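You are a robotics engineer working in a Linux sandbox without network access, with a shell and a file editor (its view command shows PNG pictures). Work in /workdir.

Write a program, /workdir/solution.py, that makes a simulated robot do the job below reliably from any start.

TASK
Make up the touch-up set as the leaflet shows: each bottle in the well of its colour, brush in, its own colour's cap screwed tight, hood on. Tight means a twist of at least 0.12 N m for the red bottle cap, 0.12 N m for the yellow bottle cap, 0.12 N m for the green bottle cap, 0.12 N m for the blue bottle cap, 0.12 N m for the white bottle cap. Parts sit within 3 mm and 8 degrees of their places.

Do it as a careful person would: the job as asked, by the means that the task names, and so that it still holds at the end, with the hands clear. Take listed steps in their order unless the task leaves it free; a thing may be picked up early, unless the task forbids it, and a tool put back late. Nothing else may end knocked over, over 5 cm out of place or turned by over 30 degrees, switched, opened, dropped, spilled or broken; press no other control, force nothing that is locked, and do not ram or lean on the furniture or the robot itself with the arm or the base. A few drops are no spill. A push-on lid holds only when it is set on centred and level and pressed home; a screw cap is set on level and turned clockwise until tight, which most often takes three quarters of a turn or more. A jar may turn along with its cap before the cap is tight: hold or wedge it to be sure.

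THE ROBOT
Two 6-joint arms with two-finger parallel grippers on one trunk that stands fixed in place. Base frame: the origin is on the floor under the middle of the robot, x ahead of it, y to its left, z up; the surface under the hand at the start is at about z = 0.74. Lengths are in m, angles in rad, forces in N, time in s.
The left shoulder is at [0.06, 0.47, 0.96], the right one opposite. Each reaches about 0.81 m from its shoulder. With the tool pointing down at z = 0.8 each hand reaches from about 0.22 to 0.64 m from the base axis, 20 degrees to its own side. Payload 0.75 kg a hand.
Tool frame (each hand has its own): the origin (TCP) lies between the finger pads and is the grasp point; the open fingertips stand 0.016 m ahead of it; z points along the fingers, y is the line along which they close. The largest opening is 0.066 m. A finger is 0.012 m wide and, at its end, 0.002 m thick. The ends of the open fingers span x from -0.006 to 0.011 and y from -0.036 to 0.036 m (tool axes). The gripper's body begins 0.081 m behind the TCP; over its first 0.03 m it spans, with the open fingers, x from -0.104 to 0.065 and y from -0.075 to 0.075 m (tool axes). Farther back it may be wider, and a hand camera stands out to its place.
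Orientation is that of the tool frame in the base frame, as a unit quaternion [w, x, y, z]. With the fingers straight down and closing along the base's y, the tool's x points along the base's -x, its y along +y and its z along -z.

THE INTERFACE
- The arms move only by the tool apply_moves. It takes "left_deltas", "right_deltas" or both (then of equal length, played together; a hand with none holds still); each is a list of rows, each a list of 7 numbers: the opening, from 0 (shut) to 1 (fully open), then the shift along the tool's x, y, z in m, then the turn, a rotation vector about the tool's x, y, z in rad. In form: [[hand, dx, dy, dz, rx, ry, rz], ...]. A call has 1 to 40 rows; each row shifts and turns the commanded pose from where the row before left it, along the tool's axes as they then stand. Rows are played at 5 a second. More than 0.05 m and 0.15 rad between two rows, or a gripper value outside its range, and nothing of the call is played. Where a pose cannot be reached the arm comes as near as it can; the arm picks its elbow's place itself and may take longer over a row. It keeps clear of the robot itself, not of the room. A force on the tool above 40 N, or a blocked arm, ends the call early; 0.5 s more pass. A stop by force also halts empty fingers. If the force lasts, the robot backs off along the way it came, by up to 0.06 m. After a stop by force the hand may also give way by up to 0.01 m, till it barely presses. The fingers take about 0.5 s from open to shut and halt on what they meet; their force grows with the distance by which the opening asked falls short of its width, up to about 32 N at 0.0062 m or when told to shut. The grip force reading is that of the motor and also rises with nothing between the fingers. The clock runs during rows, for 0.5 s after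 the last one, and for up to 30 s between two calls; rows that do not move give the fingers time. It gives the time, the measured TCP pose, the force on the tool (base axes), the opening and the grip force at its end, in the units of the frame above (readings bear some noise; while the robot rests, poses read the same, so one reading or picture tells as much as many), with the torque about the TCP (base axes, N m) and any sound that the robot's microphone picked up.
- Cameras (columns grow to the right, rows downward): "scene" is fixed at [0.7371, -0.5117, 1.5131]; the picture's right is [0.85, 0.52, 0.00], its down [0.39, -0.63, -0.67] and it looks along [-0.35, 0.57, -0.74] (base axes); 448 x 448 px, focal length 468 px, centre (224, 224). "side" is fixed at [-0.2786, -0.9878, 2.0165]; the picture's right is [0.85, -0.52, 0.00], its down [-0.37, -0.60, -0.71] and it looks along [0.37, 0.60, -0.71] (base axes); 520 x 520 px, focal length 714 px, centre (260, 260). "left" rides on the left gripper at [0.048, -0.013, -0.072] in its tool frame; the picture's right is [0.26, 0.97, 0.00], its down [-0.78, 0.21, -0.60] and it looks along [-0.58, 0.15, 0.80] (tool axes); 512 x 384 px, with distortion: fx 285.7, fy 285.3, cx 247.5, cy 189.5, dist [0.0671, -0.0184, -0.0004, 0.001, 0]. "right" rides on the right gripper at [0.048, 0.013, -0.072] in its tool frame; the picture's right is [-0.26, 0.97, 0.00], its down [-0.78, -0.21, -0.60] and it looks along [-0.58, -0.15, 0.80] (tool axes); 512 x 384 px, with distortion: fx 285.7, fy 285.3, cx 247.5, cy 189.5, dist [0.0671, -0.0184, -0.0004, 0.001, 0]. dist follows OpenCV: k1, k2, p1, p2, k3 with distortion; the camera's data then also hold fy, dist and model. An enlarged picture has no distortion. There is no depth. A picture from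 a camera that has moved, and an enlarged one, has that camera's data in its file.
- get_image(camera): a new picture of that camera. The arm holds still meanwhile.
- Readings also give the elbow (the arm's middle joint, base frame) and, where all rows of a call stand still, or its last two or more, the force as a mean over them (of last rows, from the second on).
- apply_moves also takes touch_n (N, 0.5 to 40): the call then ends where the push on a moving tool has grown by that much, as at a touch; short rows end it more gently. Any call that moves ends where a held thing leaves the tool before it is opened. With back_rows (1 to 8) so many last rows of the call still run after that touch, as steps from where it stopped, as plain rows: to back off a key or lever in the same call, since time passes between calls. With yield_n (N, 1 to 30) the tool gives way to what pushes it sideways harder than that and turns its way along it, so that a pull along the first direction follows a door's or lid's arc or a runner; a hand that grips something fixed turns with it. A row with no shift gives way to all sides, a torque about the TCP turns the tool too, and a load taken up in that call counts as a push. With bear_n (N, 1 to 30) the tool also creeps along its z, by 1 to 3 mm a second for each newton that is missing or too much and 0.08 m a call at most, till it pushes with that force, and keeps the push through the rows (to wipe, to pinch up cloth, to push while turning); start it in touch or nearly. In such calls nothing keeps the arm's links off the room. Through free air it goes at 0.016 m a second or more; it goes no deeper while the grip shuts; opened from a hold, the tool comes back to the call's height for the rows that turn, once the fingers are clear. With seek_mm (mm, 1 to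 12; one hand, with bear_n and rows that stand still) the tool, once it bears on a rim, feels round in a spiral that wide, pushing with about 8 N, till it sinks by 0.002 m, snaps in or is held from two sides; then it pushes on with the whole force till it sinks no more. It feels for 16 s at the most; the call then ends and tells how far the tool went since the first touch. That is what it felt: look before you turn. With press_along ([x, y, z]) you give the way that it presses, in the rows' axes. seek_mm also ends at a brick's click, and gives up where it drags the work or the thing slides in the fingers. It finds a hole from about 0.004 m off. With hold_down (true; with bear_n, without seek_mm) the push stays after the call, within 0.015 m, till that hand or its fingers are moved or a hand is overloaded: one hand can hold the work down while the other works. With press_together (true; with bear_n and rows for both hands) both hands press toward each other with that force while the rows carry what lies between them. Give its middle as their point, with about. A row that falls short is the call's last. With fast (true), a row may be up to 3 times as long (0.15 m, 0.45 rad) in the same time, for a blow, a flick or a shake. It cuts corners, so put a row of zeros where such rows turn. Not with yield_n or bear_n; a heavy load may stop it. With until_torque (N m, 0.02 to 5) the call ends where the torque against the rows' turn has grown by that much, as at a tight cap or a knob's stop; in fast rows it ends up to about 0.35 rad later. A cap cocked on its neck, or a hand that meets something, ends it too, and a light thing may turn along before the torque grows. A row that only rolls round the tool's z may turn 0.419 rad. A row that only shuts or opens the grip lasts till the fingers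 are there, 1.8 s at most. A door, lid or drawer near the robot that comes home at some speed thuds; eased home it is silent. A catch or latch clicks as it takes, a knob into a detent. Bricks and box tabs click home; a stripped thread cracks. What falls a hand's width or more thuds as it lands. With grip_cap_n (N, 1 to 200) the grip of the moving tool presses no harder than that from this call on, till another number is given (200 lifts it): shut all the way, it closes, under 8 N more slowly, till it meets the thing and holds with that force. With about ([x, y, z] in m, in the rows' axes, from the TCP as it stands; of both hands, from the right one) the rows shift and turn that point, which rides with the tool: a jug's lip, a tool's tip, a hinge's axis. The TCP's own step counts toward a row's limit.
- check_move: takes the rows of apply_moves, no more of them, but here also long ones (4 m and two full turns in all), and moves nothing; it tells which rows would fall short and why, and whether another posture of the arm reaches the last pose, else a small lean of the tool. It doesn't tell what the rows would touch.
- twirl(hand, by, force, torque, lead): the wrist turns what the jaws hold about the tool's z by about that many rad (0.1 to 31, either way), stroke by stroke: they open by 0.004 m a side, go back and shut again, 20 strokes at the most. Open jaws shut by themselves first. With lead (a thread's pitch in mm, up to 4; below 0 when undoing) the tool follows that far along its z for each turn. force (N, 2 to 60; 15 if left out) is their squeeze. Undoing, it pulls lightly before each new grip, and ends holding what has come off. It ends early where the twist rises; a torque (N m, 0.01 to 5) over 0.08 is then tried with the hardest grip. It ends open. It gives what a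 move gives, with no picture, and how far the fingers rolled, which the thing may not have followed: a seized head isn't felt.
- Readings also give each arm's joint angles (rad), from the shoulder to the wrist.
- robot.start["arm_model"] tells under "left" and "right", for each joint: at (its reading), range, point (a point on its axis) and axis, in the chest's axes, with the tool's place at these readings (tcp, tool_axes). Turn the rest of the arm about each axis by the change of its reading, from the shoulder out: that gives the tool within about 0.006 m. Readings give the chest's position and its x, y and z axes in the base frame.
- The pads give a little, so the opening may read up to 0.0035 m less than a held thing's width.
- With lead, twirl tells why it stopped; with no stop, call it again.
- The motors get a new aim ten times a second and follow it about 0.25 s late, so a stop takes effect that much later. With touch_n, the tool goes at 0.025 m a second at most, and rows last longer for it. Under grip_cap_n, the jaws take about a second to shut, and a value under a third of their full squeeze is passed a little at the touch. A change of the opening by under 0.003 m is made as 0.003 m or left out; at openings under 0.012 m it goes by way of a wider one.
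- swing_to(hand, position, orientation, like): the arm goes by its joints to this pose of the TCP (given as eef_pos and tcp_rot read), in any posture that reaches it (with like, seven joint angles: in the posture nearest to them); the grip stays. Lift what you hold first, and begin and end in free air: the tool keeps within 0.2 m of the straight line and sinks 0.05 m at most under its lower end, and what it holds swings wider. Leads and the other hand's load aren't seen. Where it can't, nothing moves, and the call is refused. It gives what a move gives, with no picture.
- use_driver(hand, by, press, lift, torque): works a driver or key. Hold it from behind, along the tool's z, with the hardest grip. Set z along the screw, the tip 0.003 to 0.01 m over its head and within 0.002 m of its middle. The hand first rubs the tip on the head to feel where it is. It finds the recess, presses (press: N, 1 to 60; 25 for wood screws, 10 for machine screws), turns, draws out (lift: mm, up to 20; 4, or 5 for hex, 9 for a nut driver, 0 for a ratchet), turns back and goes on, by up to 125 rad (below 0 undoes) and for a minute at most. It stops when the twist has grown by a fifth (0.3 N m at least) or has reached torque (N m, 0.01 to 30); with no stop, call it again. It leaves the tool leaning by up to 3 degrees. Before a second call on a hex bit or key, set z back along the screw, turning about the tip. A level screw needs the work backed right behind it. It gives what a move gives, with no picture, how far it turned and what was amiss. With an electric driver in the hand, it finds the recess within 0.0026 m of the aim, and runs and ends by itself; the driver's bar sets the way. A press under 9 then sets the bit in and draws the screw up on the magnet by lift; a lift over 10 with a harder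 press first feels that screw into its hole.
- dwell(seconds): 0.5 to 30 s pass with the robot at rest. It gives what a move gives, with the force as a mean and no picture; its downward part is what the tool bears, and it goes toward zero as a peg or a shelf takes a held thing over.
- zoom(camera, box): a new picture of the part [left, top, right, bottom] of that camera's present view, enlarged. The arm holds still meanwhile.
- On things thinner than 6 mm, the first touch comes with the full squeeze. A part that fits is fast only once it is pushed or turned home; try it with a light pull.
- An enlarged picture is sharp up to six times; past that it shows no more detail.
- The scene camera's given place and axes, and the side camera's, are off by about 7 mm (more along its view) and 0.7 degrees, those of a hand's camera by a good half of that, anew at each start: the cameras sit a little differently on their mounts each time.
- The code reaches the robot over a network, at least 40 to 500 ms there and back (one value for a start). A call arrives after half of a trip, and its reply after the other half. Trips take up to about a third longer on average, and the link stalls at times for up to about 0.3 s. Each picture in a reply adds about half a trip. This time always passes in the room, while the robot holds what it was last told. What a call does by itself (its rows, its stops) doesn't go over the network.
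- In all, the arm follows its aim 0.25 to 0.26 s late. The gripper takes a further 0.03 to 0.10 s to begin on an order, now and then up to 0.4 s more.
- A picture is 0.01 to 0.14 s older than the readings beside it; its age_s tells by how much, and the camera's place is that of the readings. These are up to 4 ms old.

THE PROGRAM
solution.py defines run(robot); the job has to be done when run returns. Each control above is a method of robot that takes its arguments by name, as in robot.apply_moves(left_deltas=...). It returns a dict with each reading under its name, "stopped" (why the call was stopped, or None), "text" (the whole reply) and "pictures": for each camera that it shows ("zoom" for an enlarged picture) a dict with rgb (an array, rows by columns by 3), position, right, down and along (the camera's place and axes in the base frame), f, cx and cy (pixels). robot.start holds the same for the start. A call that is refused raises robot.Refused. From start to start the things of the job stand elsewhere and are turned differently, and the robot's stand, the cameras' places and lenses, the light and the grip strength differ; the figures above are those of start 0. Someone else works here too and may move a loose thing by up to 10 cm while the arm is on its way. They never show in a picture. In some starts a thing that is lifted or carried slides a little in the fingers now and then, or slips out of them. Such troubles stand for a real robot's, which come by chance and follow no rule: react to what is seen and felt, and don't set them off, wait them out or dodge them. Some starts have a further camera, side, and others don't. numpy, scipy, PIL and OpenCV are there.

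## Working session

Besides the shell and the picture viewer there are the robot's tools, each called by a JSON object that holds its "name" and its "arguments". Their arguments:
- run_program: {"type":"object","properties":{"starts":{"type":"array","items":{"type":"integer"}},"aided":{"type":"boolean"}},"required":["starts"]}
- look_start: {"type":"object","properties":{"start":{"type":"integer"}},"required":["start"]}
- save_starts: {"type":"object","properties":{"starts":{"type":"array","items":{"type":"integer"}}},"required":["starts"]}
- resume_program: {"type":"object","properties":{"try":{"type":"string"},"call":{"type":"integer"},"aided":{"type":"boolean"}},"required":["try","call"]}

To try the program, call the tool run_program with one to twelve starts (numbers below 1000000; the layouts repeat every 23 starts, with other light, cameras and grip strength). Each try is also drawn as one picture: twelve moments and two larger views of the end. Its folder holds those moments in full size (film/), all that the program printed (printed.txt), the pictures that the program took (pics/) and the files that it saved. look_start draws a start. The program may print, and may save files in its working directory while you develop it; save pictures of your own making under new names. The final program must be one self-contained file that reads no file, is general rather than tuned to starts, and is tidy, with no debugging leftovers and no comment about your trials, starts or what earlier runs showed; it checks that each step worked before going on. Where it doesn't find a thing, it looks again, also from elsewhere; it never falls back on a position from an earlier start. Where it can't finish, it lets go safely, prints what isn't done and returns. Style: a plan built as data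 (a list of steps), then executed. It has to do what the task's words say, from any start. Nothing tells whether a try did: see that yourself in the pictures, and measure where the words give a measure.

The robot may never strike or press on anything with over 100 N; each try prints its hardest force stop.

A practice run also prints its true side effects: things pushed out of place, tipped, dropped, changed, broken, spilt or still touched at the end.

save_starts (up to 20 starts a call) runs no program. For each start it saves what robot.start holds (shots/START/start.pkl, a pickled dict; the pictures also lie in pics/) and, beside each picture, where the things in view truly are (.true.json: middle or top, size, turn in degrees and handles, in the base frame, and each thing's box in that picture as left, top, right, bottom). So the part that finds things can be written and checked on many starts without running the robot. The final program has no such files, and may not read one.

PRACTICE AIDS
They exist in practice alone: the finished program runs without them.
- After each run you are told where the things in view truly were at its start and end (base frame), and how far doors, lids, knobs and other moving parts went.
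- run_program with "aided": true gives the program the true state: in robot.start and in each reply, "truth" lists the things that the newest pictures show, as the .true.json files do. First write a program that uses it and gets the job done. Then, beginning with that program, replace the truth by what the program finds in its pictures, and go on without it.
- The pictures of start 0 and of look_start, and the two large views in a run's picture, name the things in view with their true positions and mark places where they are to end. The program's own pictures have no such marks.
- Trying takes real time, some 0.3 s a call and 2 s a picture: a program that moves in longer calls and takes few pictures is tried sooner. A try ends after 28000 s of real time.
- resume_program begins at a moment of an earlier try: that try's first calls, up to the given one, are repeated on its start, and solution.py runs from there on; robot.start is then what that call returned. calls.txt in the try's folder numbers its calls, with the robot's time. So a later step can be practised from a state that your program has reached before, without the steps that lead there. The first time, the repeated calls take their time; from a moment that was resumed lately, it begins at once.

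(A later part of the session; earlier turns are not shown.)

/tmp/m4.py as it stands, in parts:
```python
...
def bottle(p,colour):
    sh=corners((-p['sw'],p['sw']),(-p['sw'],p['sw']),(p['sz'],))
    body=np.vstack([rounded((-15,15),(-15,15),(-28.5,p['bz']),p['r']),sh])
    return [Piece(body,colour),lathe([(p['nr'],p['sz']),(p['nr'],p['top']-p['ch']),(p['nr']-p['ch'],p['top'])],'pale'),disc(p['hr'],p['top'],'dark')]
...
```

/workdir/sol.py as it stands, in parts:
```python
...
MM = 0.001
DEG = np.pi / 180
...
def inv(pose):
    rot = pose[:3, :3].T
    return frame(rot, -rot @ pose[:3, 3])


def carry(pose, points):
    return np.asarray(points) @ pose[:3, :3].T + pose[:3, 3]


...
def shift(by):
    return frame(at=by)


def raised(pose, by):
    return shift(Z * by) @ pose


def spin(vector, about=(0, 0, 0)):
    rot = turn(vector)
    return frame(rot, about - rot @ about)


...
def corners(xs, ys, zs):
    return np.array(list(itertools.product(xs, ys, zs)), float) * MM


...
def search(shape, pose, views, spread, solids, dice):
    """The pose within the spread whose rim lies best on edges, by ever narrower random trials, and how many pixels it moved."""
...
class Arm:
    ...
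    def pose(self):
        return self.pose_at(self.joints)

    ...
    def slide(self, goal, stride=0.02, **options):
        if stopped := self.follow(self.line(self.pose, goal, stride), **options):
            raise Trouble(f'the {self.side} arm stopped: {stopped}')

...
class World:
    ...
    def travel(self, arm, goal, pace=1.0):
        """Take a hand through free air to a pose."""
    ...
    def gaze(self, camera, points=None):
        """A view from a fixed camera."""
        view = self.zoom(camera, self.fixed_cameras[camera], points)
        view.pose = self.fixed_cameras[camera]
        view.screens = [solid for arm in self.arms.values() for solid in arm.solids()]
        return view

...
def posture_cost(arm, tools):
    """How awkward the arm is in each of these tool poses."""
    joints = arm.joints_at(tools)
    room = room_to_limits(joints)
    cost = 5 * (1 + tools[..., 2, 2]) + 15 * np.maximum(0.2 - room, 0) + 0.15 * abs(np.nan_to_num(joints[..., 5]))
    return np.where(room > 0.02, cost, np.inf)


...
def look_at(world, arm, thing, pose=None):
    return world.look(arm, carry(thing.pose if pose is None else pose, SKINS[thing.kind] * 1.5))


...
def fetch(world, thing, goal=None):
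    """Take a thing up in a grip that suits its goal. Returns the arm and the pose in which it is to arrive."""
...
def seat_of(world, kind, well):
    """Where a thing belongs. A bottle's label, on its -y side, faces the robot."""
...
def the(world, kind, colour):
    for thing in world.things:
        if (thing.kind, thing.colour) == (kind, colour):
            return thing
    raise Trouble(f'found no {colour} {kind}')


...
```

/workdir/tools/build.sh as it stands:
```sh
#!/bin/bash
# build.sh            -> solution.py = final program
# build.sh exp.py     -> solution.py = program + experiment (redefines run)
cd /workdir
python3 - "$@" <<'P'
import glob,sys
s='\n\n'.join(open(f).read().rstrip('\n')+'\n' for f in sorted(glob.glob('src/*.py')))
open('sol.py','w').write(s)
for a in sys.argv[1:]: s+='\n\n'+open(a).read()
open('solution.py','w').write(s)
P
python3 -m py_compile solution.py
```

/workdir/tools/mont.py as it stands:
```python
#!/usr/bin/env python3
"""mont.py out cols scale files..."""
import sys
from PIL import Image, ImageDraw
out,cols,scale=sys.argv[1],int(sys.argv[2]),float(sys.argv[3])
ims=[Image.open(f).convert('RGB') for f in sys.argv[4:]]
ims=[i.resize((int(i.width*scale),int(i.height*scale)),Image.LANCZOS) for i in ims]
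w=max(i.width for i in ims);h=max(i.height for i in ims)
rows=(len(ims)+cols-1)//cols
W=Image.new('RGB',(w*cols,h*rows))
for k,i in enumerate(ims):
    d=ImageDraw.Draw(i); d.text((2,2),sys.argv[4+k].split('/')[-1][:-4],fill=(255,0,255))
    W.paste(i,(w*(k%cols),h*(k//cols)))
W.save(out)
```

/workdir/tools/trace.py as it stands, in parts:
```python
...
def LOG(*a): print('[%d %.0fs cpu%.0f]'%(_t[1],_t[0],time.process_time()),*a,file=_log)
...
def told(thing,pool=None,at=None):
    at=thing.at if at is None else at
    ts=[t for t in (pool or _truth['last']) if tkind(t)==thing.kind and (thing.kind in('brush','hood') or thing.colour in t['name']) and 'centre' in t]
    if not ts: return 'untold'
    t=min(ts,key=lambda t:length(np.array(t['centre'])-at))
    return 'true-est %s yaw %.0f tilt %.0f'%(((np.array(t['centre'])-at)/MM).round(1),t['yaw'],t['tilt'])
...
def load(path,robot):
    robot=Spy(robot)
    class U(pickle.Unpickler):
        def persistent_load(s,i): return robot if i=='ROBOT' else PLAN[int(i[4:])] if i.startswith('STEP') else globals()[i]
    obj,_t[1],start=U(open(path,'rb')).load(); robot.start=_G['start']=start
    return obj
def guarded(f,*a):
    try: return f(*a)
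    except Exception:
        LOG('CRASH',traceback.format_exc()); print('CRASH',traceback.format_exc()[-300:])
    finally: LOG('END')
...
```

View /tmp/m.png

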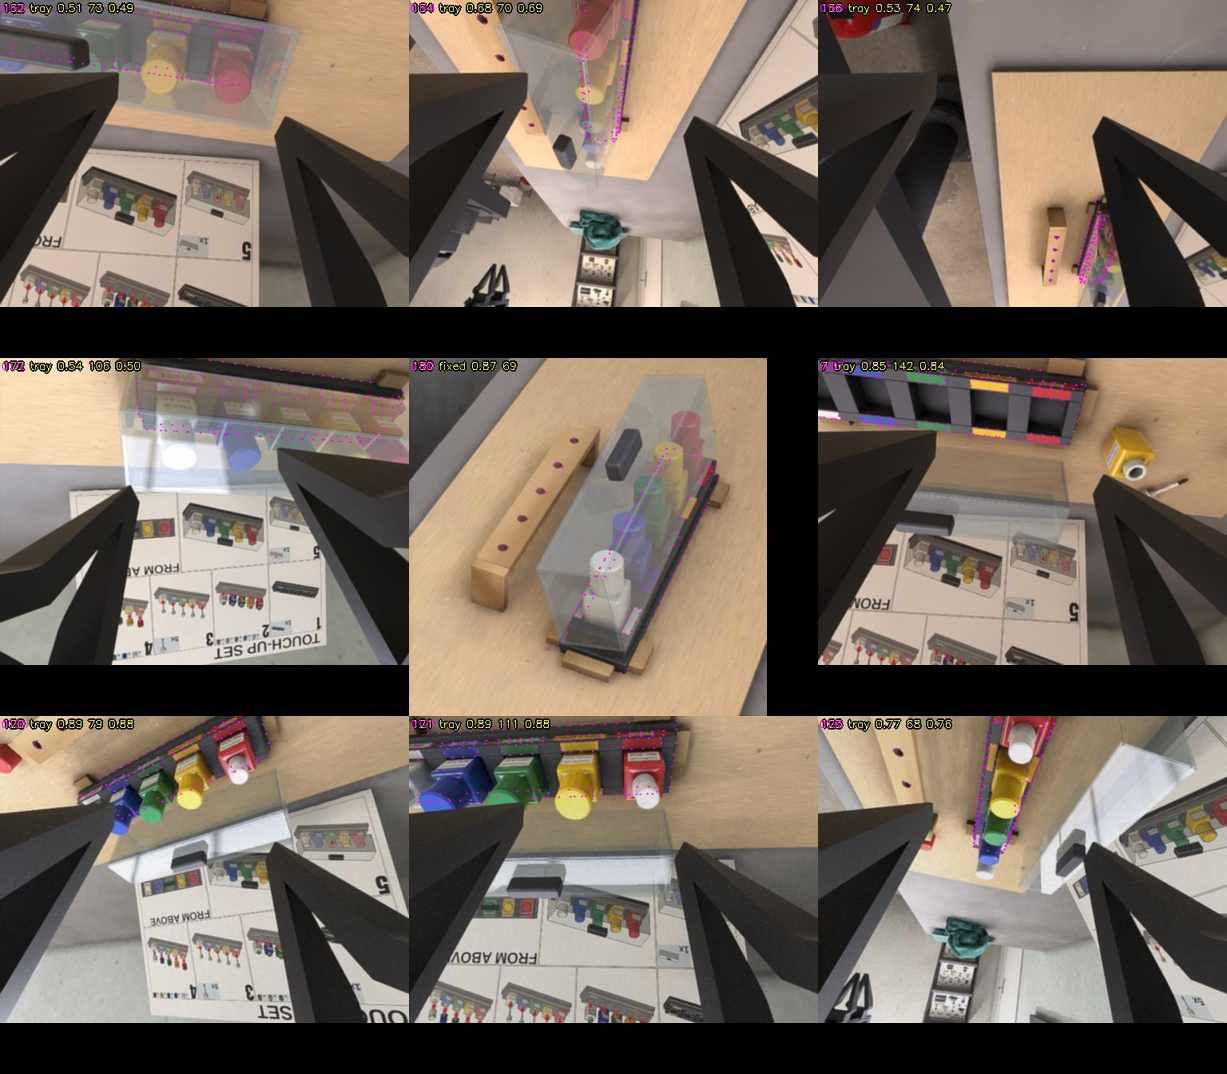

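```bash
cd /workdir && cat > tools/loads.py <<'E'
import sys,re,numpy as np
for f in sys.argv[1:]:
    for l in open(f):
        m=re.search(r'pic (\d+) (load|locate) ([a-z ]+) ([\d.]+) (\d+) ([\d.]+) \[(.*?)\] \| (.*)',l)
        if m:
            d=np.array(m[7].split(),float)
            if np.linalg.norm(d[:3])>(3.5 if m[2]=='load' else 5) or np.linalg.norm(d[3:])>(5 if m[2]=='load' else 9) or float(m[4])<.7: print(f.split('/')[1],l.strip()[:170])
E
python3 tools/loads.py runs/022_*/log.txt; sed -n '/step green bottle/,/TROUBLE/p' runs/022_start0/log.txt | head -12 | cut -c1-200; grep -A17 " survey" runs/022_start0/log.txt | grep "green bottle" | head -3;  sed -n '/step yellow cap/,/TROUBLE/p' runs/022_start5/log.txt | head -7 | cut -c1-200; grep "yellow cap None" runs/022_start5/log.txt
```

```text
022_start0 [80 129s cpu22] pic 29 locate green bottle 0.20 219 0.17 [ 0.9  0.6  0.1 -0.   0.   0.1] | true-est [ -1.5 185.4 -25.1] yaw -152 tilt 90
022_start0 [139 234s cpu44] pic 53 load blue bottle 0.96 138 1 [-3.2 -0.3  5.7 -0.4  2.3 -0.1] | true-est [-0.5  8.4  2.5] yaw -90 tilt 1
022_start0 [169 274s cpu46] pic 61 load white bottle 0.65 134 2 [-1.5 -0.5  0.8 -0.3  0.3 -0.1] | true-est [-1.9  6.9  1.9] yaw -120 tilt 1
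022_start0 [213 343s cpu52] pic 71 load green bottle 0.56 135 2 [-0.6 -0.4  1.1 -0.1 -0.1 -0.4] | true-est [-5.   6.9  2. ] yaw 120 tilt 1
022_start0 [219 355s cpu52] pic 72 locate green bottle 0.45 160 0.41 [ 0.6 -0.6 -0.8  0.  -0.2 -0.1] | true-est [-4.7  5.7  0.3] yaw 120 tilt 0
022_start0 [282 510s cpu98] pic 86 locate blue bottle 0.54 218 0.47 [-1.  -1.   0.   0.   0.1  0. ] | true-est [-1.7  7.  -0. ] yaw -90 tilt 0
022_start0 [282 510s cpu98] pic 87 locate blue cap 0.34 133 0.28 [-3.6 -0.4  0.   0.  -0.   0.2] | true-est [  74.9 -229.6  -59. ] yaw 135 tilt 0
022_start0 [282 510s cpu98] pic 88 locate blue cap 0.27 184 0.19 [-4.4 -1.1  0.   0.  -0.   0.1] | true-est [  75.7 -228.9  -64. ] yaw 135 tilt 0
022_start0 [341 630s cpu144] pic 113 load brush 0.68 89 2 [ 0.2  0.2  0.4  0.  -0.1 -0.6] | true-est [-1.2  3.9 -0.6] yaw -119 tilt 90
022_start0 [354 655s cpu145] pic 115 load brush 0.60 67 2 [ 0.5  0.1  1.6 -0.3  1.2 -0.5] | true-est [-4.   8.8  1.5] yaw 87 tilt 2
022_start0 [361 662s cpu145] pic 117 locate brush 0.69 70 0.59 [ 0.7 -3.2  0.2 -0.1  0.   0.1] | true-est [-3.   7.8  0.1] yaw 88 tilt 0
022_start0 [369 685s cpu153] pic 119 load brush 0.59 86 2 [ 1.2 -0.4  1.3  0.  -1.  -0.3] | true-est [-4.3  6.3  2.4] yaw -30 tilt 90
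022_start0 [389 716s cpu154] pic 123 locate brush 0.52 70 0.52 [ 1.7  1.2  0.4  0.  -0.   0.1] | true-est [-4.2  6.2 -0.1] yaw 38 tilt 0
022_start0 [397 735s cpu155] pic 125 locate red cap 0.26 129 0.22 [-4.9  0.3 -0.1  0.  -0.1 -0. ] | true-est [  10.  -323.1  -58.9] yaw -3 tilt 0
022_start0 [397 735s cpu155] pic 126 locate red cap 0.22 176 0.18 [-5.6  0.  -0.1 -0.  -0.   0.1] | true-est [  10.7 -322.8  -63.8] yaw -3 tilt 0
022_start0 [397 735s cpu155] pic 127 locate brush 0.61 99 0.27 [-2.   3.5 -0.1  0.  -0.   0.1] | true-est [ -0.9 -48.3   0.4] yaw 88 tilt 0
022_start0 [453 828s cpu168] pic 151 locate red cap 0.23 175 0.19 [-5.  -0.5  0.1  0.  -0.   0. ] | true-est [  10.  -322.5  -59. ] yaw -3 tilt 0
022_start0 [453 828s cpu168] pic 152 locate red cap 0.25 177 0.19 [-5.7  0.4 -0.1 -0.   0.  -0. ] | true-est [  10.7 -323.3  -63.9] yaw -3 tilt 0
022_start0 [453 828s cpu168] pic 153 locate brush 0.63 101 0.29 [-2.   3.5 -0.2  0.  -0.   0.2] | true-est [ -1.  -48.5   0.5] yaw 88 tilt 0
022_start0 [509 922s cpu183] pic 177 locate red cap 0.26 130 0.22 [-5.   0.4 -0.1 -0.  -0.   0.1] | true-est [  10.1 -323.3  -58.9] yaw -3 tilt 0
022_start0 [509 922s cpu183] pic 178 locate red cap 0.22 176 0.18 [-5.5 -0.1 -0.1 -0.  -0.  -0. ] | true-est [  10.7 -322.8  -63.9] yaw -3 tilt 0
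022_start0 [509 922s cpu183] pic 179 locate brush 0.62 100 0.29 [-1.9  3.3 -0.2 -0.  -0.   0.2] | true-est [ -1.  -48.2   0.5] yaw 88 tilt 0
022_start0 [565 1014s cpu194] pic 203 locate red cap 0.26 175 0.20 [-5.1 -0.4 -0.  -0.  -0.   0. ] | true-est [  10.4 -322.4  -58.9] yaw -3 tilt 0
022_start0 [565 1014s cpu194] pic 204 locate red cap 0.21 181 0.17 [-5.5 -0.  -0.1 -0.  -0.  -0. ] | true-est [  10.7 -322.8  -63.9] yaw -3 tilt 0
022_start0 [565 1014s cpu195] pic 205 locate brush 0.63 102 0.28 [-1.8  3.3 -0.1  0.  -0.  -0. ] | true-est [ -0.9 -48.1   0.5] yaw 88 tilt 0
022_start0 [621 1109s cpu209] pic 229 locate red cap 0.27 135 0.24 [-5.   0.3 -0.1 -0.  -0.   0. ] | true-est [  10.4 -323.   -58.8] yaw -3 tilt 0
022_start0 [621 1109s cpu209] pic 230 locate red cap 0.22 180 0.17 [-5.6  0.1 -0.1 -0.  -0.   0.1] | true-est [  11.  -322.8  -63.8] yaw -3 tilt 0
022_start0 [621 1109s cpu209] pic 231 locate brush 0.66 103 0.40 [-2.5 -3.7 -0.2  0.1 -0.   0.1] | true-est [ -0.1 -41.1   0.6] yaw 88 tilt 0
022_start0 [712 1240s cpu227] pic 263 locate green cap 0.84 99 0.51 [ 3.1  1.9  3.9 -0.  -0.4 -0.2] | true-est [-6.3  6.6  1.2] yaw 118 tilt 0
022_start0 [753 1338s cpu228] pic 266 locate blue cap 0.52 62 0.35 [-0.4 -0.1 -0.4 -0.1  0.2  1.5] | true-est [ 0.6  7.3 -0. ] yaw 135 tilt 0
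022_start0 [774 1360s cpu229] pic 271 locate blue cap 0.57 96 0.39 [ 2.9  1.3  0.8 -0.1 -0.1 -0.4] | true-est [-4.6  5.7  4.2] yaw 149 tilt 0
022_start0 [831 1474s cpu230] pic 276 locate yellow cap 0.30 79 0.20 [ 3.6 -2.1  0.4  0.1 -0.  -0.3] | true-est [-4.9  8.6  4.6] yaw -143 tilt 0
022_start0 [867 1562s cpu232] pic 279 locate white cap 0.58 61 0.38 [-0.2  2.  -0.4  0.1  0.2  0.2] | true-est [0.8 3.8 0.1] yaw 76 tilt 0
022_start0 [873 1570s cpu232] pic 280 load white cap 0.67 74 2 [-1.9 -0.1  0.5  0.1 -0.6 -0. ] | true-est [-2.3  6.2  1.9] yaw 156 tilt 1
022_start0 [879 1576s cpu233] pic 282 load white cap 0.68 74 2 [ 0.  -0.  -0.2 -0.5 -0.1  0.1] | true-est [-2.5  6.1  0.9] yaw 156 tilt 1
022_start0 [896 1593s cpu233] pic 286 locate white cap 0.48 92 0.32 [ 1.8  2.3  0.2 -0.   0.1 -0.2] | true-est [-4.3  5.1  4.7] yaw 155 tilt 0
022_start18 [150 251s cpu33] pic 42 load white bottle 0.50 146 2 [-0.1  0.1 -0.6 -0.3  0.8  0.1] | true-est [ 3.1 -1.6  1.1] yaw -90 tilt 1
022_start18 [193 359s cpu75] pic 53 locate brush 0.93 97 0.86 [-4.8 -3.4 -1.5 -2.5  1.7 -0.6] | true-est [ 4.1 -0.5  0.3] yaw -35 tilt 90
022_start18 [208 382s cpu76] pic 57 locate brush 0.65 70 0.56 [ 1.7 -1.3  1.1 -0.   0.   0.2] | true-est [ 1.4 -1.  -0.8] yaw 90 tilt 0
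022_start18 [211 419s cpu102] pic 58 locate brush 0.90 97 0.82 [-2.7  4.3 -0.4  0.4  0.9  0.1] | true-est [ 4.1 -1.6  0.5] yaw -131 tilt 90
022_start18 [227 466s cpu123] pic 62 locate brush 0.95 105 0.86 [ 5.8 -1.5  0.   0.   0.4  0.5] | true-est [ 4.1 -1.8 -0.2] yaw 57 tilt 90
022_start18 [243 504s cpu130] pic 65 locate brush 0.96 103 0.92 [ 2.   3.9 -2.5 -8.4 -0.5  2.7] | true-est [ 3.9 -2.3  0.5] yaw -2 tilt 82
022_start18 [286 585s cpu143] pic 75 locate brush 0.68 71 0.56 [ 0.7 -2.5  0.8  0.  -0.1  0.6] | true-est [ 3.1 -0.7 -0.5] yaw 26 tilt 0
022_start18 [303 611s cpu144] pic 79 locate green cap 0.84 83 0.70 [ 4.   3.1  1.9  0.1 -0.5 -0. ] | true-est [ 0.2 -3.7  3.1] yaw 38 tilt 0
022_start18 [362 742s cpu146] pic 85 locate blue cap 0.49 76 0.37 [ 2.   3.9  0.7  0.2 -0.1 -0.2] | true-est [ 0.1 -3.1  4.3] yaw 138 tilt 0
022_start18 [401 839s cpu147] pic 88 locate yellow cap 0.68 71 0.19 [ 1.8 -2.2 -0.9  0.1 -0.2 -1.3] | true-est [ 1.8 -0.1  0.4] yaw -90 tilt 0
022_start18 [423 867s cpu148] pic 93 locate yellow cap 0.59 88 0.48 [ 3.9  5.4  2.5  0.2 -0.3  0.3] | true-est [ 0.  -5.   2.5] yaw -4 tilt 0
022_start18 [462 965s cpu150] pic 97 load white cap 0.67 71 2 [ 0.2 -0.   1.  -0.1  0.4  0. ] | true-est [ 2.1 -2.3  1. ] yaw -146 tilt 0
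022_start18 [469 974s cpu150] pic 99 locate white cap 0.43 82 0.33 [ 3.3  2.5  0.4 -0.  -0.   0.1] | true-est [ 0.7 -4.1  4.5] yaw -146 tilt 0
022_start18 [567 1145s cpu153] pic 117 locate red cap 0.29 131 0.21 [-3.9 -2.5 -0.2  0.  -0.1  0. ] | true-est [ -99.9 -266.5  -58.7] yaw -4 tilt 0
022_start18 [567 1145s cpu153] pic 118 locate red cap 0.26 166 0.22 [-4.5 -4.6 -0.2  0.  -0.   0.1] | true-est [ -99.3 -264.5  -63.8] yaw -4 tilt 0
022_start18 [686 1377s cpu170] pic 154 load hood 0.60 149 2 [-1.  -0.1 -0.5  0.1  1.7 -0.1] | true-est [ 0.9 -1.7  0.2] yaw -90 tilt 1
022_start5 [147 245s cpu52] pic 43 load white bottle 0.49 148 2 [ 0.8  0.3 -0.7  0.2  0.2  0. ] | true-est [3.3 4.2 1.6] yaw -90 tilt 1
022_start5 [154 251s cpu53] pic 45 locate white bottle 0.68 107 0.60 [-0.6  1.2 -1.   0.  -0.  -0.3] | true-est [2.8 3.1 1. ] yaw -90 tilt 0
022_start5 [162 266s cpu54] pic 47 load red bottle 0.68 137 2 [-0.5  0.3 -0.5  0.8 -0.6 -0.1] | true-est [2.3 3.1 1.7] yaw -89 tilt 1
022_start5 [171 306s cpu86] pic 50 locate brush 0.94 114 0.89 [ 5.3 -2.6 -0.5 -0.3 -0.4 -0.4] | true-est [ 0.8  4.3 -0.3] yaw 43 tilt 90
022_start5 [179 320s cpu91] pic 52 load brush 0.59 77 2 [ 0.   0.2  0.5 -0.1 -1.7 -0.2] | true-est [0.3 3.8 1. ] yaw 122 tilt 91
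022_start5 [191 342s cpu91] pic 54 load brush 0.77 65 1 [-1.   0.3  1.2  0.3  5.5  0.4] | true-est [ 2.5  3.7 -0.4] yaw 55 tilt 5
022_start5 [200 382s cpu127] pic 57 locate brush 0.83 136 0.78 [ 3.5  6.1 -0.  -0.6  0.7 -0.2] | true-est [ 2.3  1.8 -0.6] yaw 130 tilt 90
022_start5 [229 456s cpu159] pic 64 locate brush 0.86 129 0.86 [ 1.7  7.7 -0.1 -0.1  0.1  0.3] | true-est [3.  1.2 0.2] yaw 149 tilt 90
022_start5 [237 471s cpu165] pic 66 load brush 0.64 95 2 [-1.5  0.3 -1.9 -0.  -0.3 -0. ] | true-est [ 1.7  3.2 -0.1] yaw -149 tilt 90
022_start5 [256 495s cpu166] pic 70 locate brush 0.65 70 0.58 [ 2.5 -1.7  0.2 -0.   0.  -0. ] | true-est [1.7 2.9 0.1] yaw 87 tilt 0
022_start5 [259 523s cpu183] pic 71 locate brush 0.86 124 0.87 [ 8.1  1.3  0.2 -0.1  0.5  0.2] | true-est [ 4.5  4.5 -0.3] yaw 89 tilt 90
022_start5 [267 537s cpu186] pic 73 load brush 0.61 101 2 [-0.8 -0.   0.5 -0.1  0.  -0.1] | true-est [4.5 2.9 0.4] yaw -119 tilt 91
022_start5 [274 552s cpu187] pic 74 locate brush 0.80 96 0.77 [-2.7 -6.5 -3.4  4.   6.7  0.6] | true-est [4.7 3.3 1.4] yaw -155 tilt 82
022_start5 [290 581s cpu188] pic 78 locate brush 0.65 64 0.56 [-2.7 -1.7 -0.8 -0.  -0.   0. ] | true-est [6.6 3.8 1.1] yaw 28 tilt 0
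022_start5 [293 604s cpu201] pic 79 locate brush 0.88 106 0.85 [ 8.   5.   0.4 -1.2  1.2  1. ] | true-est [ 2.6  4.  -0.1] yaw 119 tilt 90
022_start5 [302 620s cpu205] pic 81 load brush 0.56 79 2 [ 1.   0.3 -0.3 -0.   0.4  0.2] | true-est [ 3.3  1.4 -0.3] yaw 0 tilt 91
022_start5 [369 700s cpu207] pic 97 locate green cap 0.90 79 0.73 [ 2.9 -4.1  2.5 -0.2 -0.4 -0.3] | true-est [0.4 5.  2.5] yaw -175 tilt 0
022_start5 [375 710s cpu208] pic 99 locate green cap 0.36 163 0.28 [ 1.8 -2.   0.   0.   0.  -0. ] | true-est [1.4 3.  5. ] yaw -175 tilt 0
022_start5 [375 710s cpu208] pic 100 locate green cap 0.66 188 0.61 [ 0.8 -2.7 -0.1  0.1 -0.  -0.1] | true-est [2.4 3.7 0.1] yaw -175 tilt 0
022_start5 [377 712s cpu208] pic 101 locate green cap 0.67 95 0.61 [ 1.   0.4 -1.1  0.2 -0.1  0.1] | true-est [1.4 3.3 1.2] yaw -175 tilt 0
022_start5 [428 816s cpu210] pic 106 locate blue cap 0.65 108 0.35 [ 2.2  1.9  3.9  0.3 -0.3 -0.7] | true-est [-1.8  0.4  1.1] yaw 91 tilt 0
022_start5 [472 910s cpu210] pic 109 locate yellow cap 0.47 60 0.29 [-0.8 -0.5 -0.4  0.1  0.2  0. ] | true-est [5.  2.  0.1] yaw 38 tilt 0
022_start5 [474 912s cpu211] pic 110 locate yellow cap 0.48 61 0.30 [-0.5 -0.7 -0.5  0.1  0.2  0.1] | true-est [4.7 2.2 0.1] yaw 38 tilt 0
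022_start5 [481 924s cpu211] pic 112 locate yellow cap 0.27 137 0.23 [-5.4 -2.3 -0.2  0.  -0.1  0.1] | true-est [-168.4 -201.1  -58.8] yaw 38 tilt 0
022_start5 [481 924s cpu211] pic 113 locate yellow cap 0.29 181 0.25 [-5.5 -0.4 -0.1 -0.  -0.   0.1] | true-est [-168.3 -203.   -63.9] yaw 38 tilt 0
022_start5 [548 1024s cpu224] pic 140 locate white cap 0.52 85 0.40 [ 7.7  1.   1.8  0.1 -0.2  0.1] | true-est [-4.9  1.1  3.2] yaw -29 tilt 0
022_start5 [623 1167s cpu227] pic 148 locate red cap 0.52 89 0.41 [ 1.3 -0.4  0.8 -0.3 -0.  -0.3] | true-est [0.  3.5 4.2] yaw 76 tilt 0
022_start5 [625 1171s cpu227] pic 149 locate red cap 0.67 89 0.60 [-1.3  0.6  1.3 -0.1  0.   0.1] | true-est [1.3 2.9 2.9] yaw 76 tilt 0
022_start5 [650 1247s cpu228] pic 150 locate yellow cap 0.28 61 0.09 [-1.5 -0.1 -0.2 -0.   0.  -0.9] | true-est [ 4.   2.2 -0.6] yaw 38 tilt 0
022_start5 [652 1249s cpu228] pic 151 locate yellow cap 0.29 59 0.11 [-1.9 -0.2 -0.1 -0.   0.  -0.3] | true-est [ 4.4  2.3 -0.6] yaw 38 tilt 0
022_start5 [667 1269s cpu229] pic 155 locate yellow cap 0.69 89 0.60 [-0.4  1.4  0.8 -0.  -0.  -0. ] | true-est [1.6 3.4 1.9] yaw 65 tilt 0
022_start5 [705 1360s cpu230] pic 159 load hood 0.92 125 2 [-26.7   0.1  14.5  -0.1 -37.6   0.1] | true-est [-29.9   5.2   1.4] yaw -90 tilt 2
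022_start5 [715 1375s cpu231] pic 160 locate hood 0.25 285 0.12 [-4.4 -0.5 -0.1  0.  -0.  -0.1] | true-est [-8.4 -3.  16.1] yaw -89 tilt 17
022_start5 [778 1514s cpu274] pic 182 locate hood 0.19 285 0.13 [-4.2 -0.5 -0.1 -0.  -0.   0.2] | true-est [-9.5 -2.8 16.1] yaw -89 tilt 17
022_start5 [834 1626s cpu304] pic 203 locate hood 0.21 285 0.10 [-5.7 -0.1 -0.2  0.   0.  -0.4] | true-est [-8.2 -3.2 16.2] yaw -89 tilt 17
022_start5 [884 1717s cpu322] pic 224 locate hood 0.28 287 0.15 [-5.8 -0.2 -0.2  0.   0.  -0.4] | true-est [-8.2 -3.2 16.2] yaw -89 tilt 17
022_start5 [940 1832s cpu354] pic 245 locate hood 0.13 290 0.11 [-9.3 -0.3 -0.2  0.  -0.   0.4] | true-est [-4.8 -3.  16.2] yaw -89 tilt 17
022_start6 [98 158s cpu30] pic 28 locate green bottle 0.68 134 0.67 [ 0.6  0.7 -1.2 -0.3  0.1  5.6] | true-est [-5.1  7.5  1. ] yaw -4 tilt 0
022_start6 [110 174s cpu30] pic 30 locate green bottle 0.63 139 0.61 [-3.8  0.4 -0.9 -0.  -0.1  0.3] | true-est [-3.   7.5  0.4] yaw -29 tilt 0
022_start6 [160 253s cpu38] pic 41 load yellow bottle 0.57 135 2 [-0.7  0.1  0.2 -0.9  0.3  0.5] | true-est [-6.3  4.5  0.9] yaw -119 tilt 3
022_start6 [188 299s cpu44] pic 47 load yellow bottle 0.68 118 2 [-0.1 -0.1  0.1  0.3  0.6 -0.4] | true-est [-1.7  8.2  0.8] yaw -90 tilt 1
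022_start6 [197 316s cpu51] pic 50 locate white bottle 0.69 142 0.63 [ 0.   0.2 -1.6 -0.1  0.1  0.2] | true-est [-6.3  6.5  1.8] yaw -84 tilt 0
022_start6 [203 324s cpu51] pic 51 load white bottle 0.69 124 2 [-1.3 -0.1  0.   0.7 -0.  -0.1] | true-est [-3.3  5.7  0.3] yaw -119 tilt 0
022_start6 [216 347s cpu52] pic 53 load white bottle 0.66 144 2 [-0.9 -0.1 -0.4 -0.2 -0.6  0.3] | true-est [-0.6  8.8  0.3] yaw -90 tilt 0
022_start6 [226 366s cpu57] pic 56 locate red bottle 0.46 160 0.49 [ 0.3 -1.4 -0.6  0.  -0.1 -4.6] | true-est [-4.8  7.6  0.4] yaw 69 tilt 0
022_start6 [228 369s cpu58] pic 57 locate red bottle 0.69 145 0.65 [ 0.4 -1.1 -1.3  0.1  0.  -3.3] | true-est [-4.9  7.2  1.1] yaw 69 tilt 0
022_start6 [245 410s cpu72] pic 61 locate brush 0.97 110 0.95 [-5.7 -4.2  0.3  3.8 -2.1  0.7] | true-est [2.3 8.2 0.3] yaw -35 tilt 90
022_start6 [262 452s cpu89] pic 66 locate brush 0.17 107 0.18 [ 4.3  0.8  0.1 -0.  -0.1  1.9] | true-est [-10.7   8.4  -0.4] yaw -98 tilt 90
022_start6 [264 454s cpu89] pic 67 locate brush 0.89 91 0.87 [-7.9  2.7 -0.3  0.1 -1.5  0.5] | true-est [1.4 6.5 0.1] yaw -98 tilt 90
022_start6 [293 515s cpu105] pic 74 locate brush 0.97 137 0.95 [ 6.2 -5.4  0.4  1.2  0.6  0.5] | true-est [ 2.8  7.1 -0.5] yaw 31 tilt 90
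022_start6 [308 546s cpu108] pic 77 locate brush 0.66 109 0.58 [-0.7 -4.6  0.1  1.4 -0.1  0.2] | true-est [ 0.   8.8 -2.1] yaw 179 tilt 82
022_start6 [323 568s cpu109] pic 81 locate brush 0.64 69 0.55 [ 0.7  1.1  0.6 -0.  -0.   0.4] | true-est [-1.7  7.1 -0.3] yaw -8 tilt 0
022_start6 [325 578s cpu114] pic 82 locate brush 0.96 117 0.79 [10.  -0.4 -0.1  0.3  0.1  0. ] | true-est [-3.4  6.5 -0.1] yaw 73 tilt 90
022_start6 [346 615s cpu116] pic 86 load brush 0.78 62 1 [ 0.9 -0.2 -0.   0.3  6.4  0.3] | true-est [-0.4  8.9  0.3] yaw 160 tilt 6
022_start6 [381 674s cpu122] pic 94 locate brush 0.68 69 0.64 [ 0.4  0.  -0.1 -0.  -0.   0.2] | true-est [-2.   7.7  0.4] yaw -49 tilt 0
022_start6 [401 702s cpu123] pic 99 locate green cap 0.54 108 0.32 [ 3.   2.3  2.9  0.1 -0.4 -0.3] | true-est [-4.8  5.6  2.2] yaw 117 tilt 0
022_start6 [577 981s cpu126] pic 111 locate yellow cap 0.67 91 0.53 [ 3.9 -2.1  2.6 -0.2 -0.2  0.1] | true-est [-5.9  9.2  2.4] yaw 59 tilt 0
022_start6 [642 1101s cpu128] pic 117 locate white cap 0.42 89 0.31 [ 4.   2.5  1.1 -0.  -0.1 -0.1] | true-est [-4.4  4.5  3.9] yaw 30 tilt 0
022_start6 [689 1194s cpu129] pic 120 locate red cap 0.62 60 0.39 [ 0.2 -1.2 -0.4  0.   0.1 -1.4] | true-est [ 1.2  7.  -0.3] yaw 8 tilt 0
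022_start6 [764 1285s cpu131] pic 137 locate red cap 0.20 154 0.20 [-5.4  0.1 -0.2 -0.  -0.  -0. ] | true-est [-174.2 -184.2  -58.8] yaw 20 tilt 0
022_start6 [764 1285s cpu132] pic 138 locate red cap 0.16 192 0.18 [-5.9  0.8 -0.1 -0.  -0.   0. ] | true-est [-173.7 -184.9  -63.9] yaw 20 tilt 0
022_start6 [833 1384s cpu145] pic 166 locate red cap 0.62 98 0.36 [ 2.  -1.4  1.9 -0.4 -0.2 -0.1] | true-est [-5.7  8.3  3.2] yaw 54 tilt 0
022_start6 [943 1561s cpu149] pic 182 locate hood 0.11 294 0.11 [-2.1 -2.  -0.2 -0.   0.  -0.6] | true-est [ 81.9   8.1 -11.8] yaw -89 tilt 0
[63 86s cpu21] step green bottle into its well
[63 86s cpu21] plan green bottle 10.0 left w30 tilt0>0 to [0.498 0.233 0.78 ] checks 4
[63 86s cpu22] plan green bottle 10.0 left w30 tilt0>0 to [0.498 0.233 0.78 ] checks 4
[63 86s cpu22] plan green bottle 11.2 left w30 tilt23>23 to [0.488 0.023 0.792] checks 4
[65 104s cpu22] pic 28 locate green bottle 0.75 131 0.72 [-0.3 -0.9 -1.2 -0.  -0.2  0.6] | true-est [-4.1  8.4  1.1] yaw 52 tilt 0
[67 106s cpu22] at grip [ 0.3 -0.6  0.6 -0.3 -0.2 -0.1]
[68 107s cpu22] take green bottle width 29.7 of 30.0 open 46
[70 111s cpu22] STOPPED apply_moves stopped in row 6 (left hand): the held thing left the tool; the commanded pose is now the measured one
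[70 111s cpu22] TROUBLE green bottle into its well: the left arm stopped on its way: stopped in row 6 (left hand): the held thing left the tool; the commanded pose is now the measured one
[205 327s cpu50] step green bottle into its well
[205 327s cpu51] plan green bottle 10.4 left w30 tilt8>8 to [0.385 0.289 0.767] checks 5
[205 327s cpu51] plan green bottle 28.1 left w30 tilt30>60 to [0.377 0.294 0.78 ] | left w30 tilt15>15 to [0.487 0.023 0.792] checks 36
[63 86s cpu21]     green bottle None [533. 267. 780.] axis [-0. -0.  1.] true-est [-4.4  7.5 -0.1] yaw 52 tilt 0
[63 86s cpu21] step green bottle into its well
[131 206s cpu43]     green bottle None [491. 202. 767.] axis [-0.88 -0.47  0.  ] true-est [-4.3  6.7  0.4] yaw -152 tilt 90
[470 907s cpu210] step yellow cap screwed tight
[470 907s cpu210] plan yellow cap 10.0 right w26 tilt0>0 to [ 0.539 -0.202  0.765] checks 3
[470 907s cpu210] plan yellow cap 10.1 left w26 tilt8>8 to [0.532 0.179 0.829] checks 4
[472 910s cpu210] pic 109 locate yellow cap 0.47 60 0.29 [-0.8 -0.5 -0.4  0.1  0.2  0. ] | true-est [5.  2.  0.1] yaw 38 tilt 0
[474 912s cpu211] pic 110 locate yellow cap 0.48 61 0.30 [-0.5 -0.7 -0.5  0.1  0.2  0.1] | true-est [4.7 2.2 0.1] yaw 38 tilt 0
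[474 912s cpu211] TROUBLE yellow cap screwed tight: the yellow cap is not where it was
[648 1242s cpu227] step yellow cap screwed tight
[79 132s cpu30]     yellow cap None [357. -28. 765.] axis [0. 0. 1.] true-est [ 3.1  1.5 -0.3] yaw 38 tilt 0
[529 992s cpu223]     yellow cap None [358. -28. 766.] axis [ 0. -0.  1.] true-est [ 3.5  2.1 -0.7] yaw 38 tilt 0
```

```bash
cd /workdir && python3 tools/mont.py /tmp/m.png 4 0.62 runs/022_start5/tr/{0109,0150,0140,0106}.jpg runs/022_start0/tr/{0266,0276,0286,0072}.jpg runs/022_start18/tr/{0085,0088,0093,0099}.jpg runs/022_start6/tr/{0099,0056,0081,0120}.jpg
```

```text
(no output)
```

View /tmp/m.png

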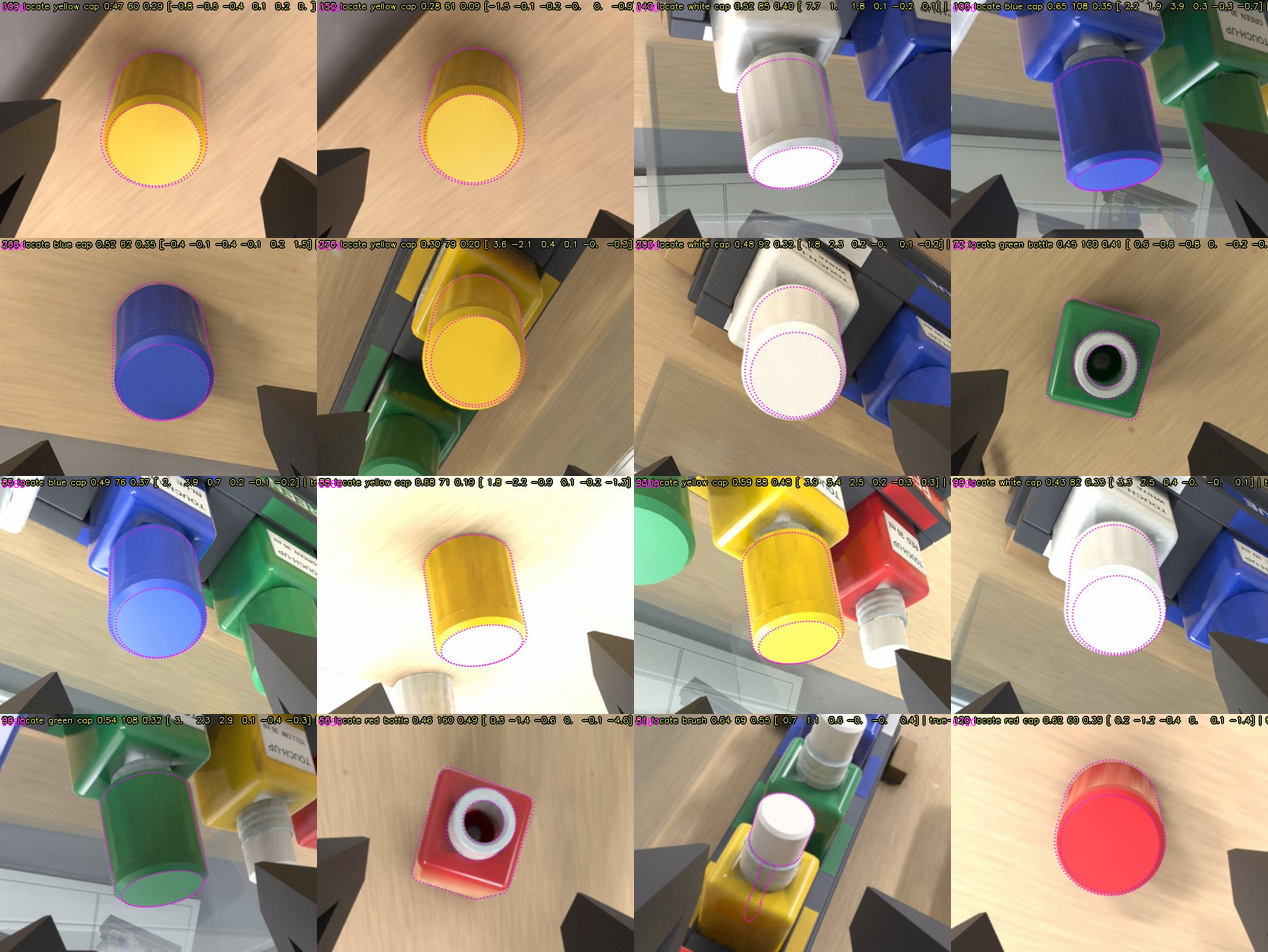

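```bash
cd /workdir && sed -n '/step a brush into the blue/,/TROUBLE/p' runs/022_start0/log.txt | head -42 | cut -c1-210; grep "brush None" runs/022_start0/log.txt | cut -c1-140 | sed -n '1,16p'
```

```text
[250 426s cpu77] step a brush into the blue bottle
[250 426s cpu83] plan brush 29.5 left w16 tilt0>0 to [0.326 0.148 0.76 ] | right w16 tilt30>60 to [ 0.485 -0.026  0.806] checks 202
[250 426s cpu83] plan brush 26.7 right w16 tilt53>37 to [ 0.485 -0.026  0.806] checks 4
[250 426s cpu88] plan brush 30.5 right w16 tilt1>0 to [ 0.5   -0.157  0.76 ] | right w16 tilt30>60 to [ 0.485 -0.026  0.806] checks 163
[250 426s cpu95] plan brush 49.6 right w12 tilt28>15 to [ 0.459 -0.25   0.76 ] | right w16 tilt30>60 to [ 0.485 -0.026  0.806] checks 261
[250 426s cpu96] plan brush 24.5 right w12 tilt13>0 to [ 0.333 -0.061  0.76 ] checks 3
[250 426s cpu96] plan brush 24.5 right w12 tilt13>0 to [ 0.333 -0.061  0.76 ] checks 3
[250 426s cpu96] plan brush 24.5 right w12 tilt13>0 to [ 0.333 -0.061  0.76 ] checks 3
[250 426s cpu96] plan brush 26.3 right w16 tilt53>37 to [ 0.485 -0.026  0.808] checks 4
[252 451s cpu96] pic 81 locate brush 0.94 81 0.89 [ 1.  -4.6 -0.   0.1  0.3  0.4] | true-est [-3.   4.8 -0.2] yaw -4 tilt 90
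[254 453s cpu96] at grip [ 0.7 -0.3 -0.3 -0.1 -0.3 -0.5]
[255 454s cpu96] take brush width 14.6 of 16.0 open 24
[255 454s cpu96] draw out [-10.  -6.   0.] 2.2 2.5
[259 462s cpu97] pic 82 load brush 0.89 54 1 [-2.5  0.   0.3 -0.2 -0.  -0.2] | true-est [-3.1  5.8 -0.3] yaw 60 tilt 1
[260 462s cpu97] pic 83 tray 0.72 26 0.55
[261 464s cpu97] lower h 45 aside [0. 0.] miss [-2.4  2.  -0.3] F [0.6 1.  2.1]
[262 465s cpu97] lower h 32 aside [ 0.9 -0.8] miss [ 0.7 -0.4 -2.4] F [0.9 2.  1.5]
[263 467s cpu97] lower h -2 aside [ 0.9 -0.8] miss [ 2.3 -1.3  0.1] F [0.9 0.9 3.7]
[266 469s cpu97] pic 84 locate brush 0.92 77 0.89 [ 3.8 -0.7  1.2 -0.1  0.2  0.2] | true-est [-3.4  6.1 -0.9] yaw 60 tilt 0
[274 490s cpu98] pic 85 locate brush 0.92 96 0.89 [ 2.8 -2.1 -0.2  0.  -0.  -0.1] | true-est [-2.4  7.5  0.5] yaw 60 tilt 0
[274 490s cpu98] TROUBLE a brush into the blue bottle: the brush is not in its place
[447 809s cpu167] step a brush into the blue bottle
[447 809s cpu167] step a brush into the red bottle
[447 809s cpu168] TROUBLE a brush into the red bottle: no grip gets the brush to its place
[63 86s cpu21]     brush None [384. 215. 761.] axis [ 0.78 -0.63  0.01] true-est [-4.3  6.5 -0.9] yaw 52 tilt 90
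[63 86s cpu21]     brush None [354. -66. 761.] axis [-0.07 -1.   -0.02] true-est [-2.4  6.1 -1.4] yaw -4 tilt 90
[63 86s cpu21]     brush None [ 514. -295.  761.] axis [-1.   -0.01 -0.  ] true-est [ 0.4  6.8 -0.5] yaw -89 tilt 90
[63 86s cpu21]     brush None [ 307. -107.  759.] axis [-0.9  -0.44 -0.  ] true-est [-1.5  4.3  0.6] yaw -63 tilt 90
[63 86s cpu21]     brush None [368. -31. 761.] axis [ 0.   -1.   -0.03] true-est [-2.6  5.3 -1.5] yaw 1 tilt 90
[131 206s cpu43]     brush None [385. 216. 762.] axis [ 0.78 -0.63  0.  ] true-est [-5.4  6.1 -1.9] yaw 52 tilt 90
[131 206s cpu43]     brush None [356. -66. 760.] axis [-0.07 -1.   -0.01] true-est [-2.   6.3 -0.2] yaw -4 tilt 90
[131 206s cpu43]     brush None [ 307. -109.  759.] axis [-0.89 -0.46  0.02] true-est [-1.   4.1  1. ] yaw -63 tilt 90
[131 206s cpu43]     brush None [ 512. -293.  761.] axis [-1.   -0.01  0.01] true-est [ 1.8  4.7 -1.1] yaw -89 tilt 90
[131 206s cpu43]     brush None [369. -32. 760.] axis [ 0.01 -1.    0.02] true-est [-2.4  6.1 -0.3] yaw 1 tilt 90
[333 588s cpu121]     brush None [391. 213. 760.] axis [ 0.78 -0.63 -0.01] true-est [-3.8  6.8 -0.2] yaw 52 tilt 90
[333 588s cpu121]     brush None [372. -36. 758.] axis [ 0.01 -1.    0.02] true-est [-4.5  3.4  1.9] yaw 1 tilt 90
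[333 588s cpu121]     brush None [ 305. -107.  760.] axis [-0.88 -0.47  0.11] true-est [0.6 2.  0.4] yaw -63 tilt 90
[447 809s cpu167]     brush None [371. -39. 759.] axis [ 0.01 -1.    0.02] true-est [-3.4  5.2  1. ] yaw 1 tilt 90
[503 902s cpu182]     brush None [371. -40. 760.] axis [ 0.02 -1.   -0.03] true-est [-2.7  5.6 -0.3] yaw 1 tilt 90
[559 995s cpu193]     brush None [370. -40. 761.] axis [ 0. -1. -0.] true-est [-2.1  6.3 -0.8] yaw 1 tilt 90
```

```bash
cd /workdir
cat > /tmp/e9.py <<'E'
def exp(robot):
    s,c=open('/tmp/e9.arg').read().split()
    world,done=load('/workdir/runs/022_start%s/ck/%s.pkl'%(s,c),robot)
    thing=the(world,'hood','dark'); arm,end=fetch(world,thing,seat_of(world,'hood','tray'))
    world.travel(arm,raised(end,.1)@inv(thing.in_hand))
    seat=seat_of(world,'hood','tray'); flip=inv(seat)@end
    def P(h,out,tilt,side,aside): return shift((*aside,h*MM))@seat@shift(X*side*out*MM)@spin(Y*side*tilt*DEG,np.array([side*26,0,-49.5])*MM)@flip
    side=min((1,-1),key=lambda s:posture_cost(arm,P(14,3.5,11,s,(0,0))@inv(thing.in_hand))); LOG('side',side)
    def tr():
        look_at(world,arm,thing,arm.pose@thing.in_hand); return told(thing,None,(arm.pose@thing.in_hand)[:3,3])
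    def go(pose,trim=np.zeros(3),**o):
        arm.slide(shift(trim)@pose@inv(thing.in_hand),0.008,**o); return carry(arm.pose@thing.in_hand,-.0495*Z)-carry(pose,-.0495*Z)
    LOG(tr()); v=world.gaze('scene',carry(seat,corners((-50,50),(-140,140),(-60,150)))); pickle.dump((v.rgb.astype(np.uint8),v.f,v.centre,v.pose,world.tray,arm.pose@thing.in_hand),open('held.pkl','wb'))
    go(P(60,0,0,side,(0,0)))
    for mode,ax,ay in [('plain',0,0),('tilt',0,0),('tilt',3,0),('tilt',-3,0),('tilt',0,0),('plain',0,0),('tilt',5,0),('tilt',-5,0),('tilt',0,1.5),('tilt',0,-1.5),('plain',0,0),('plain',2,0),('plain',-2,0),('tilt',0,0),('tilt',0,3),('tilt',0,-3),('tilt',0,0)]:
        a=np.array([ax,ay])*MM; L=[]
        if mode=='plain':
            m=go(P(26,0,0,side,a)); trim=-.5*m; L.append(m)
            for h in (11,-1.5):
                m=go(P(h,0,0,side,a),trim*(1,1,0),force=-.5*Z); L.append(m)
                if m[2]>.004: break
        else:
            go(P(36,2,6,side,a)); m=go(P(25,3.5,11,side,a)); trim=-.6*m; L.append(m)
            for w in ((14,3.5,11),(14,-3,11),(11,-3,0),(-1.5,0,0)):
                m=go(P(*w,side,a),trim*(1,1,w[0]>0),force=-.5*Z if w[0]<0 else None); L.append(m)
        LOG(mode,ax,ay,'IN ' if m[2]<.004 and len(L)>2 else 'OUT',' '.join(str((x/MM).round(1)) for x in L),'Fz %.0f'%arm.force[2],tr())
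        arm.slide(raised(arm.pose,.036-((arm.pose@thing.in_hand)[2,3]-seat[2,3])),.008); go(P(40,0,0,side,(0,0))); LOG('      up',tr())
def run(robot): _G['start']=None; guarded(exp,robot)
E
echo "5 0690" > /tmp/e9.arg; tools/build.sh tools/trace.py /tmp/e9.py
```

```text
(no output)
```

{"name": "resume_program", "arguments": {"try": "022_start5", "call": 690, "aided": true}}

```text
start 5: the program ran to its end; ended at 1353 s after 9 calls; force stops 0; side effects: touch hood is still touched; touch hood does not stay where it was left; picture: runs/025_start5/film.png
truly, at the start (base frame, m): red touch-up bottle middle [0.547, 0.44, 0.78], turned 33.0 degrees; brush insert middle [0.457, 0.095, 0.76], turned 119.0 degrees; yellow touch-up bottle middle [0.563, 0.313, 0.78], turned -3.0 degrees; brush insert middle [0.379, 0.031, 0.76], turned 149.0 degrees; green touch-up bottle middle [0.379, 0.485, 0.78], turned 119.0 degrees; brush insert middle [0.613, 0.383, 0.76], turned 43.0 degrees; blue touch-up bottle middle [0.351, 0.129, 0.78], turned -68.0 degrees; brush insert middle [0.371, 0.181, 0.76], turned 130.0 degrees; white touch-up bottle middle [0.391, 0.299, 0.78], turned 58.0 degrees; brush insert middle [0.614, -0.108, 0.76], turned 89.0 degrees; clear hood middle [0.62, 0.13, 0.801], turned -90.0 degrees; red bottle cap middle [0.457, -0.263, 0.753], turned -180.0 degrees; yellow bottle cap middle [0.36, -0.026, 0.765], turned 38.0 degrees; green bottle cap middle [0.453, -0.039, 0.765], turned 154.0 degrees; blue bottle cap middle [0.536, -0.258, 0.753], turned 0.0 degrees; white bottle cap middle [0.406, -0.155, 0.765], turned 30.0 degrees
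truly, at the end (base frame, m): red touch-up bottle middle [0.537, 0.231, 0.792], turned -90.0 degrees; brush insert middle [0.537, 0.231, 0.806], turned 41.0 degrees; yellow touch-up bottle middle [0.537, 0.18, 0.792], turned -90.0 degrees; brush insert middle [0.537, 0.181, 0.806], turned 87.0 degrees; green touch-up bottle middle [0.536, 0.131, 0.792], turned -90.0 degrees; brush insert middle [0.536, 0.13, 0.806], turned 57.0 degrees; blue touch-up bottle middle [0.535, 0.081, 0.792], turned -92.0 degrees; brush insert middle [0.536, 0.082, 0.806], turned 73.0 degrees; white touch-up bottle middle [0.535, 0.031, 0.792], turned -89.0 degrees; brush insert middle [0.535, 0.03, 0.806], turned 31.0 degrees; clear hood middle [0.534, 0.13, 0.915], turned -90.0 degrees; red bottle cap middle [0.537, 0.231, 0.824], turned 9.0 degrees; yellow bottle cap middle [0.537, 0.18, 0.824], turned -3.0 degrees; green bottle cap middle [0.536, 0.131, 0.824], turned 119.0 degrees; blue bottle cap middle [0.535, 0.081, 0.824], turned 22.0 degrees; white bottle cap middle [0.535, 0.031, 0.824], turned -96.0 degrees
CRASH ,name,kw)
              ~~~~~^^^^^^^^^^^^^
  File "solution.py", line 2092, in see
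    if tkind(t) in('bottle','cap','hood'): _truth['fixed']=[o for o in _truth['fixed'] if o['name']!=t['name']]
                                                                       ~~~~~~^^^^^^^^^
KeyError: 'fixed'
```

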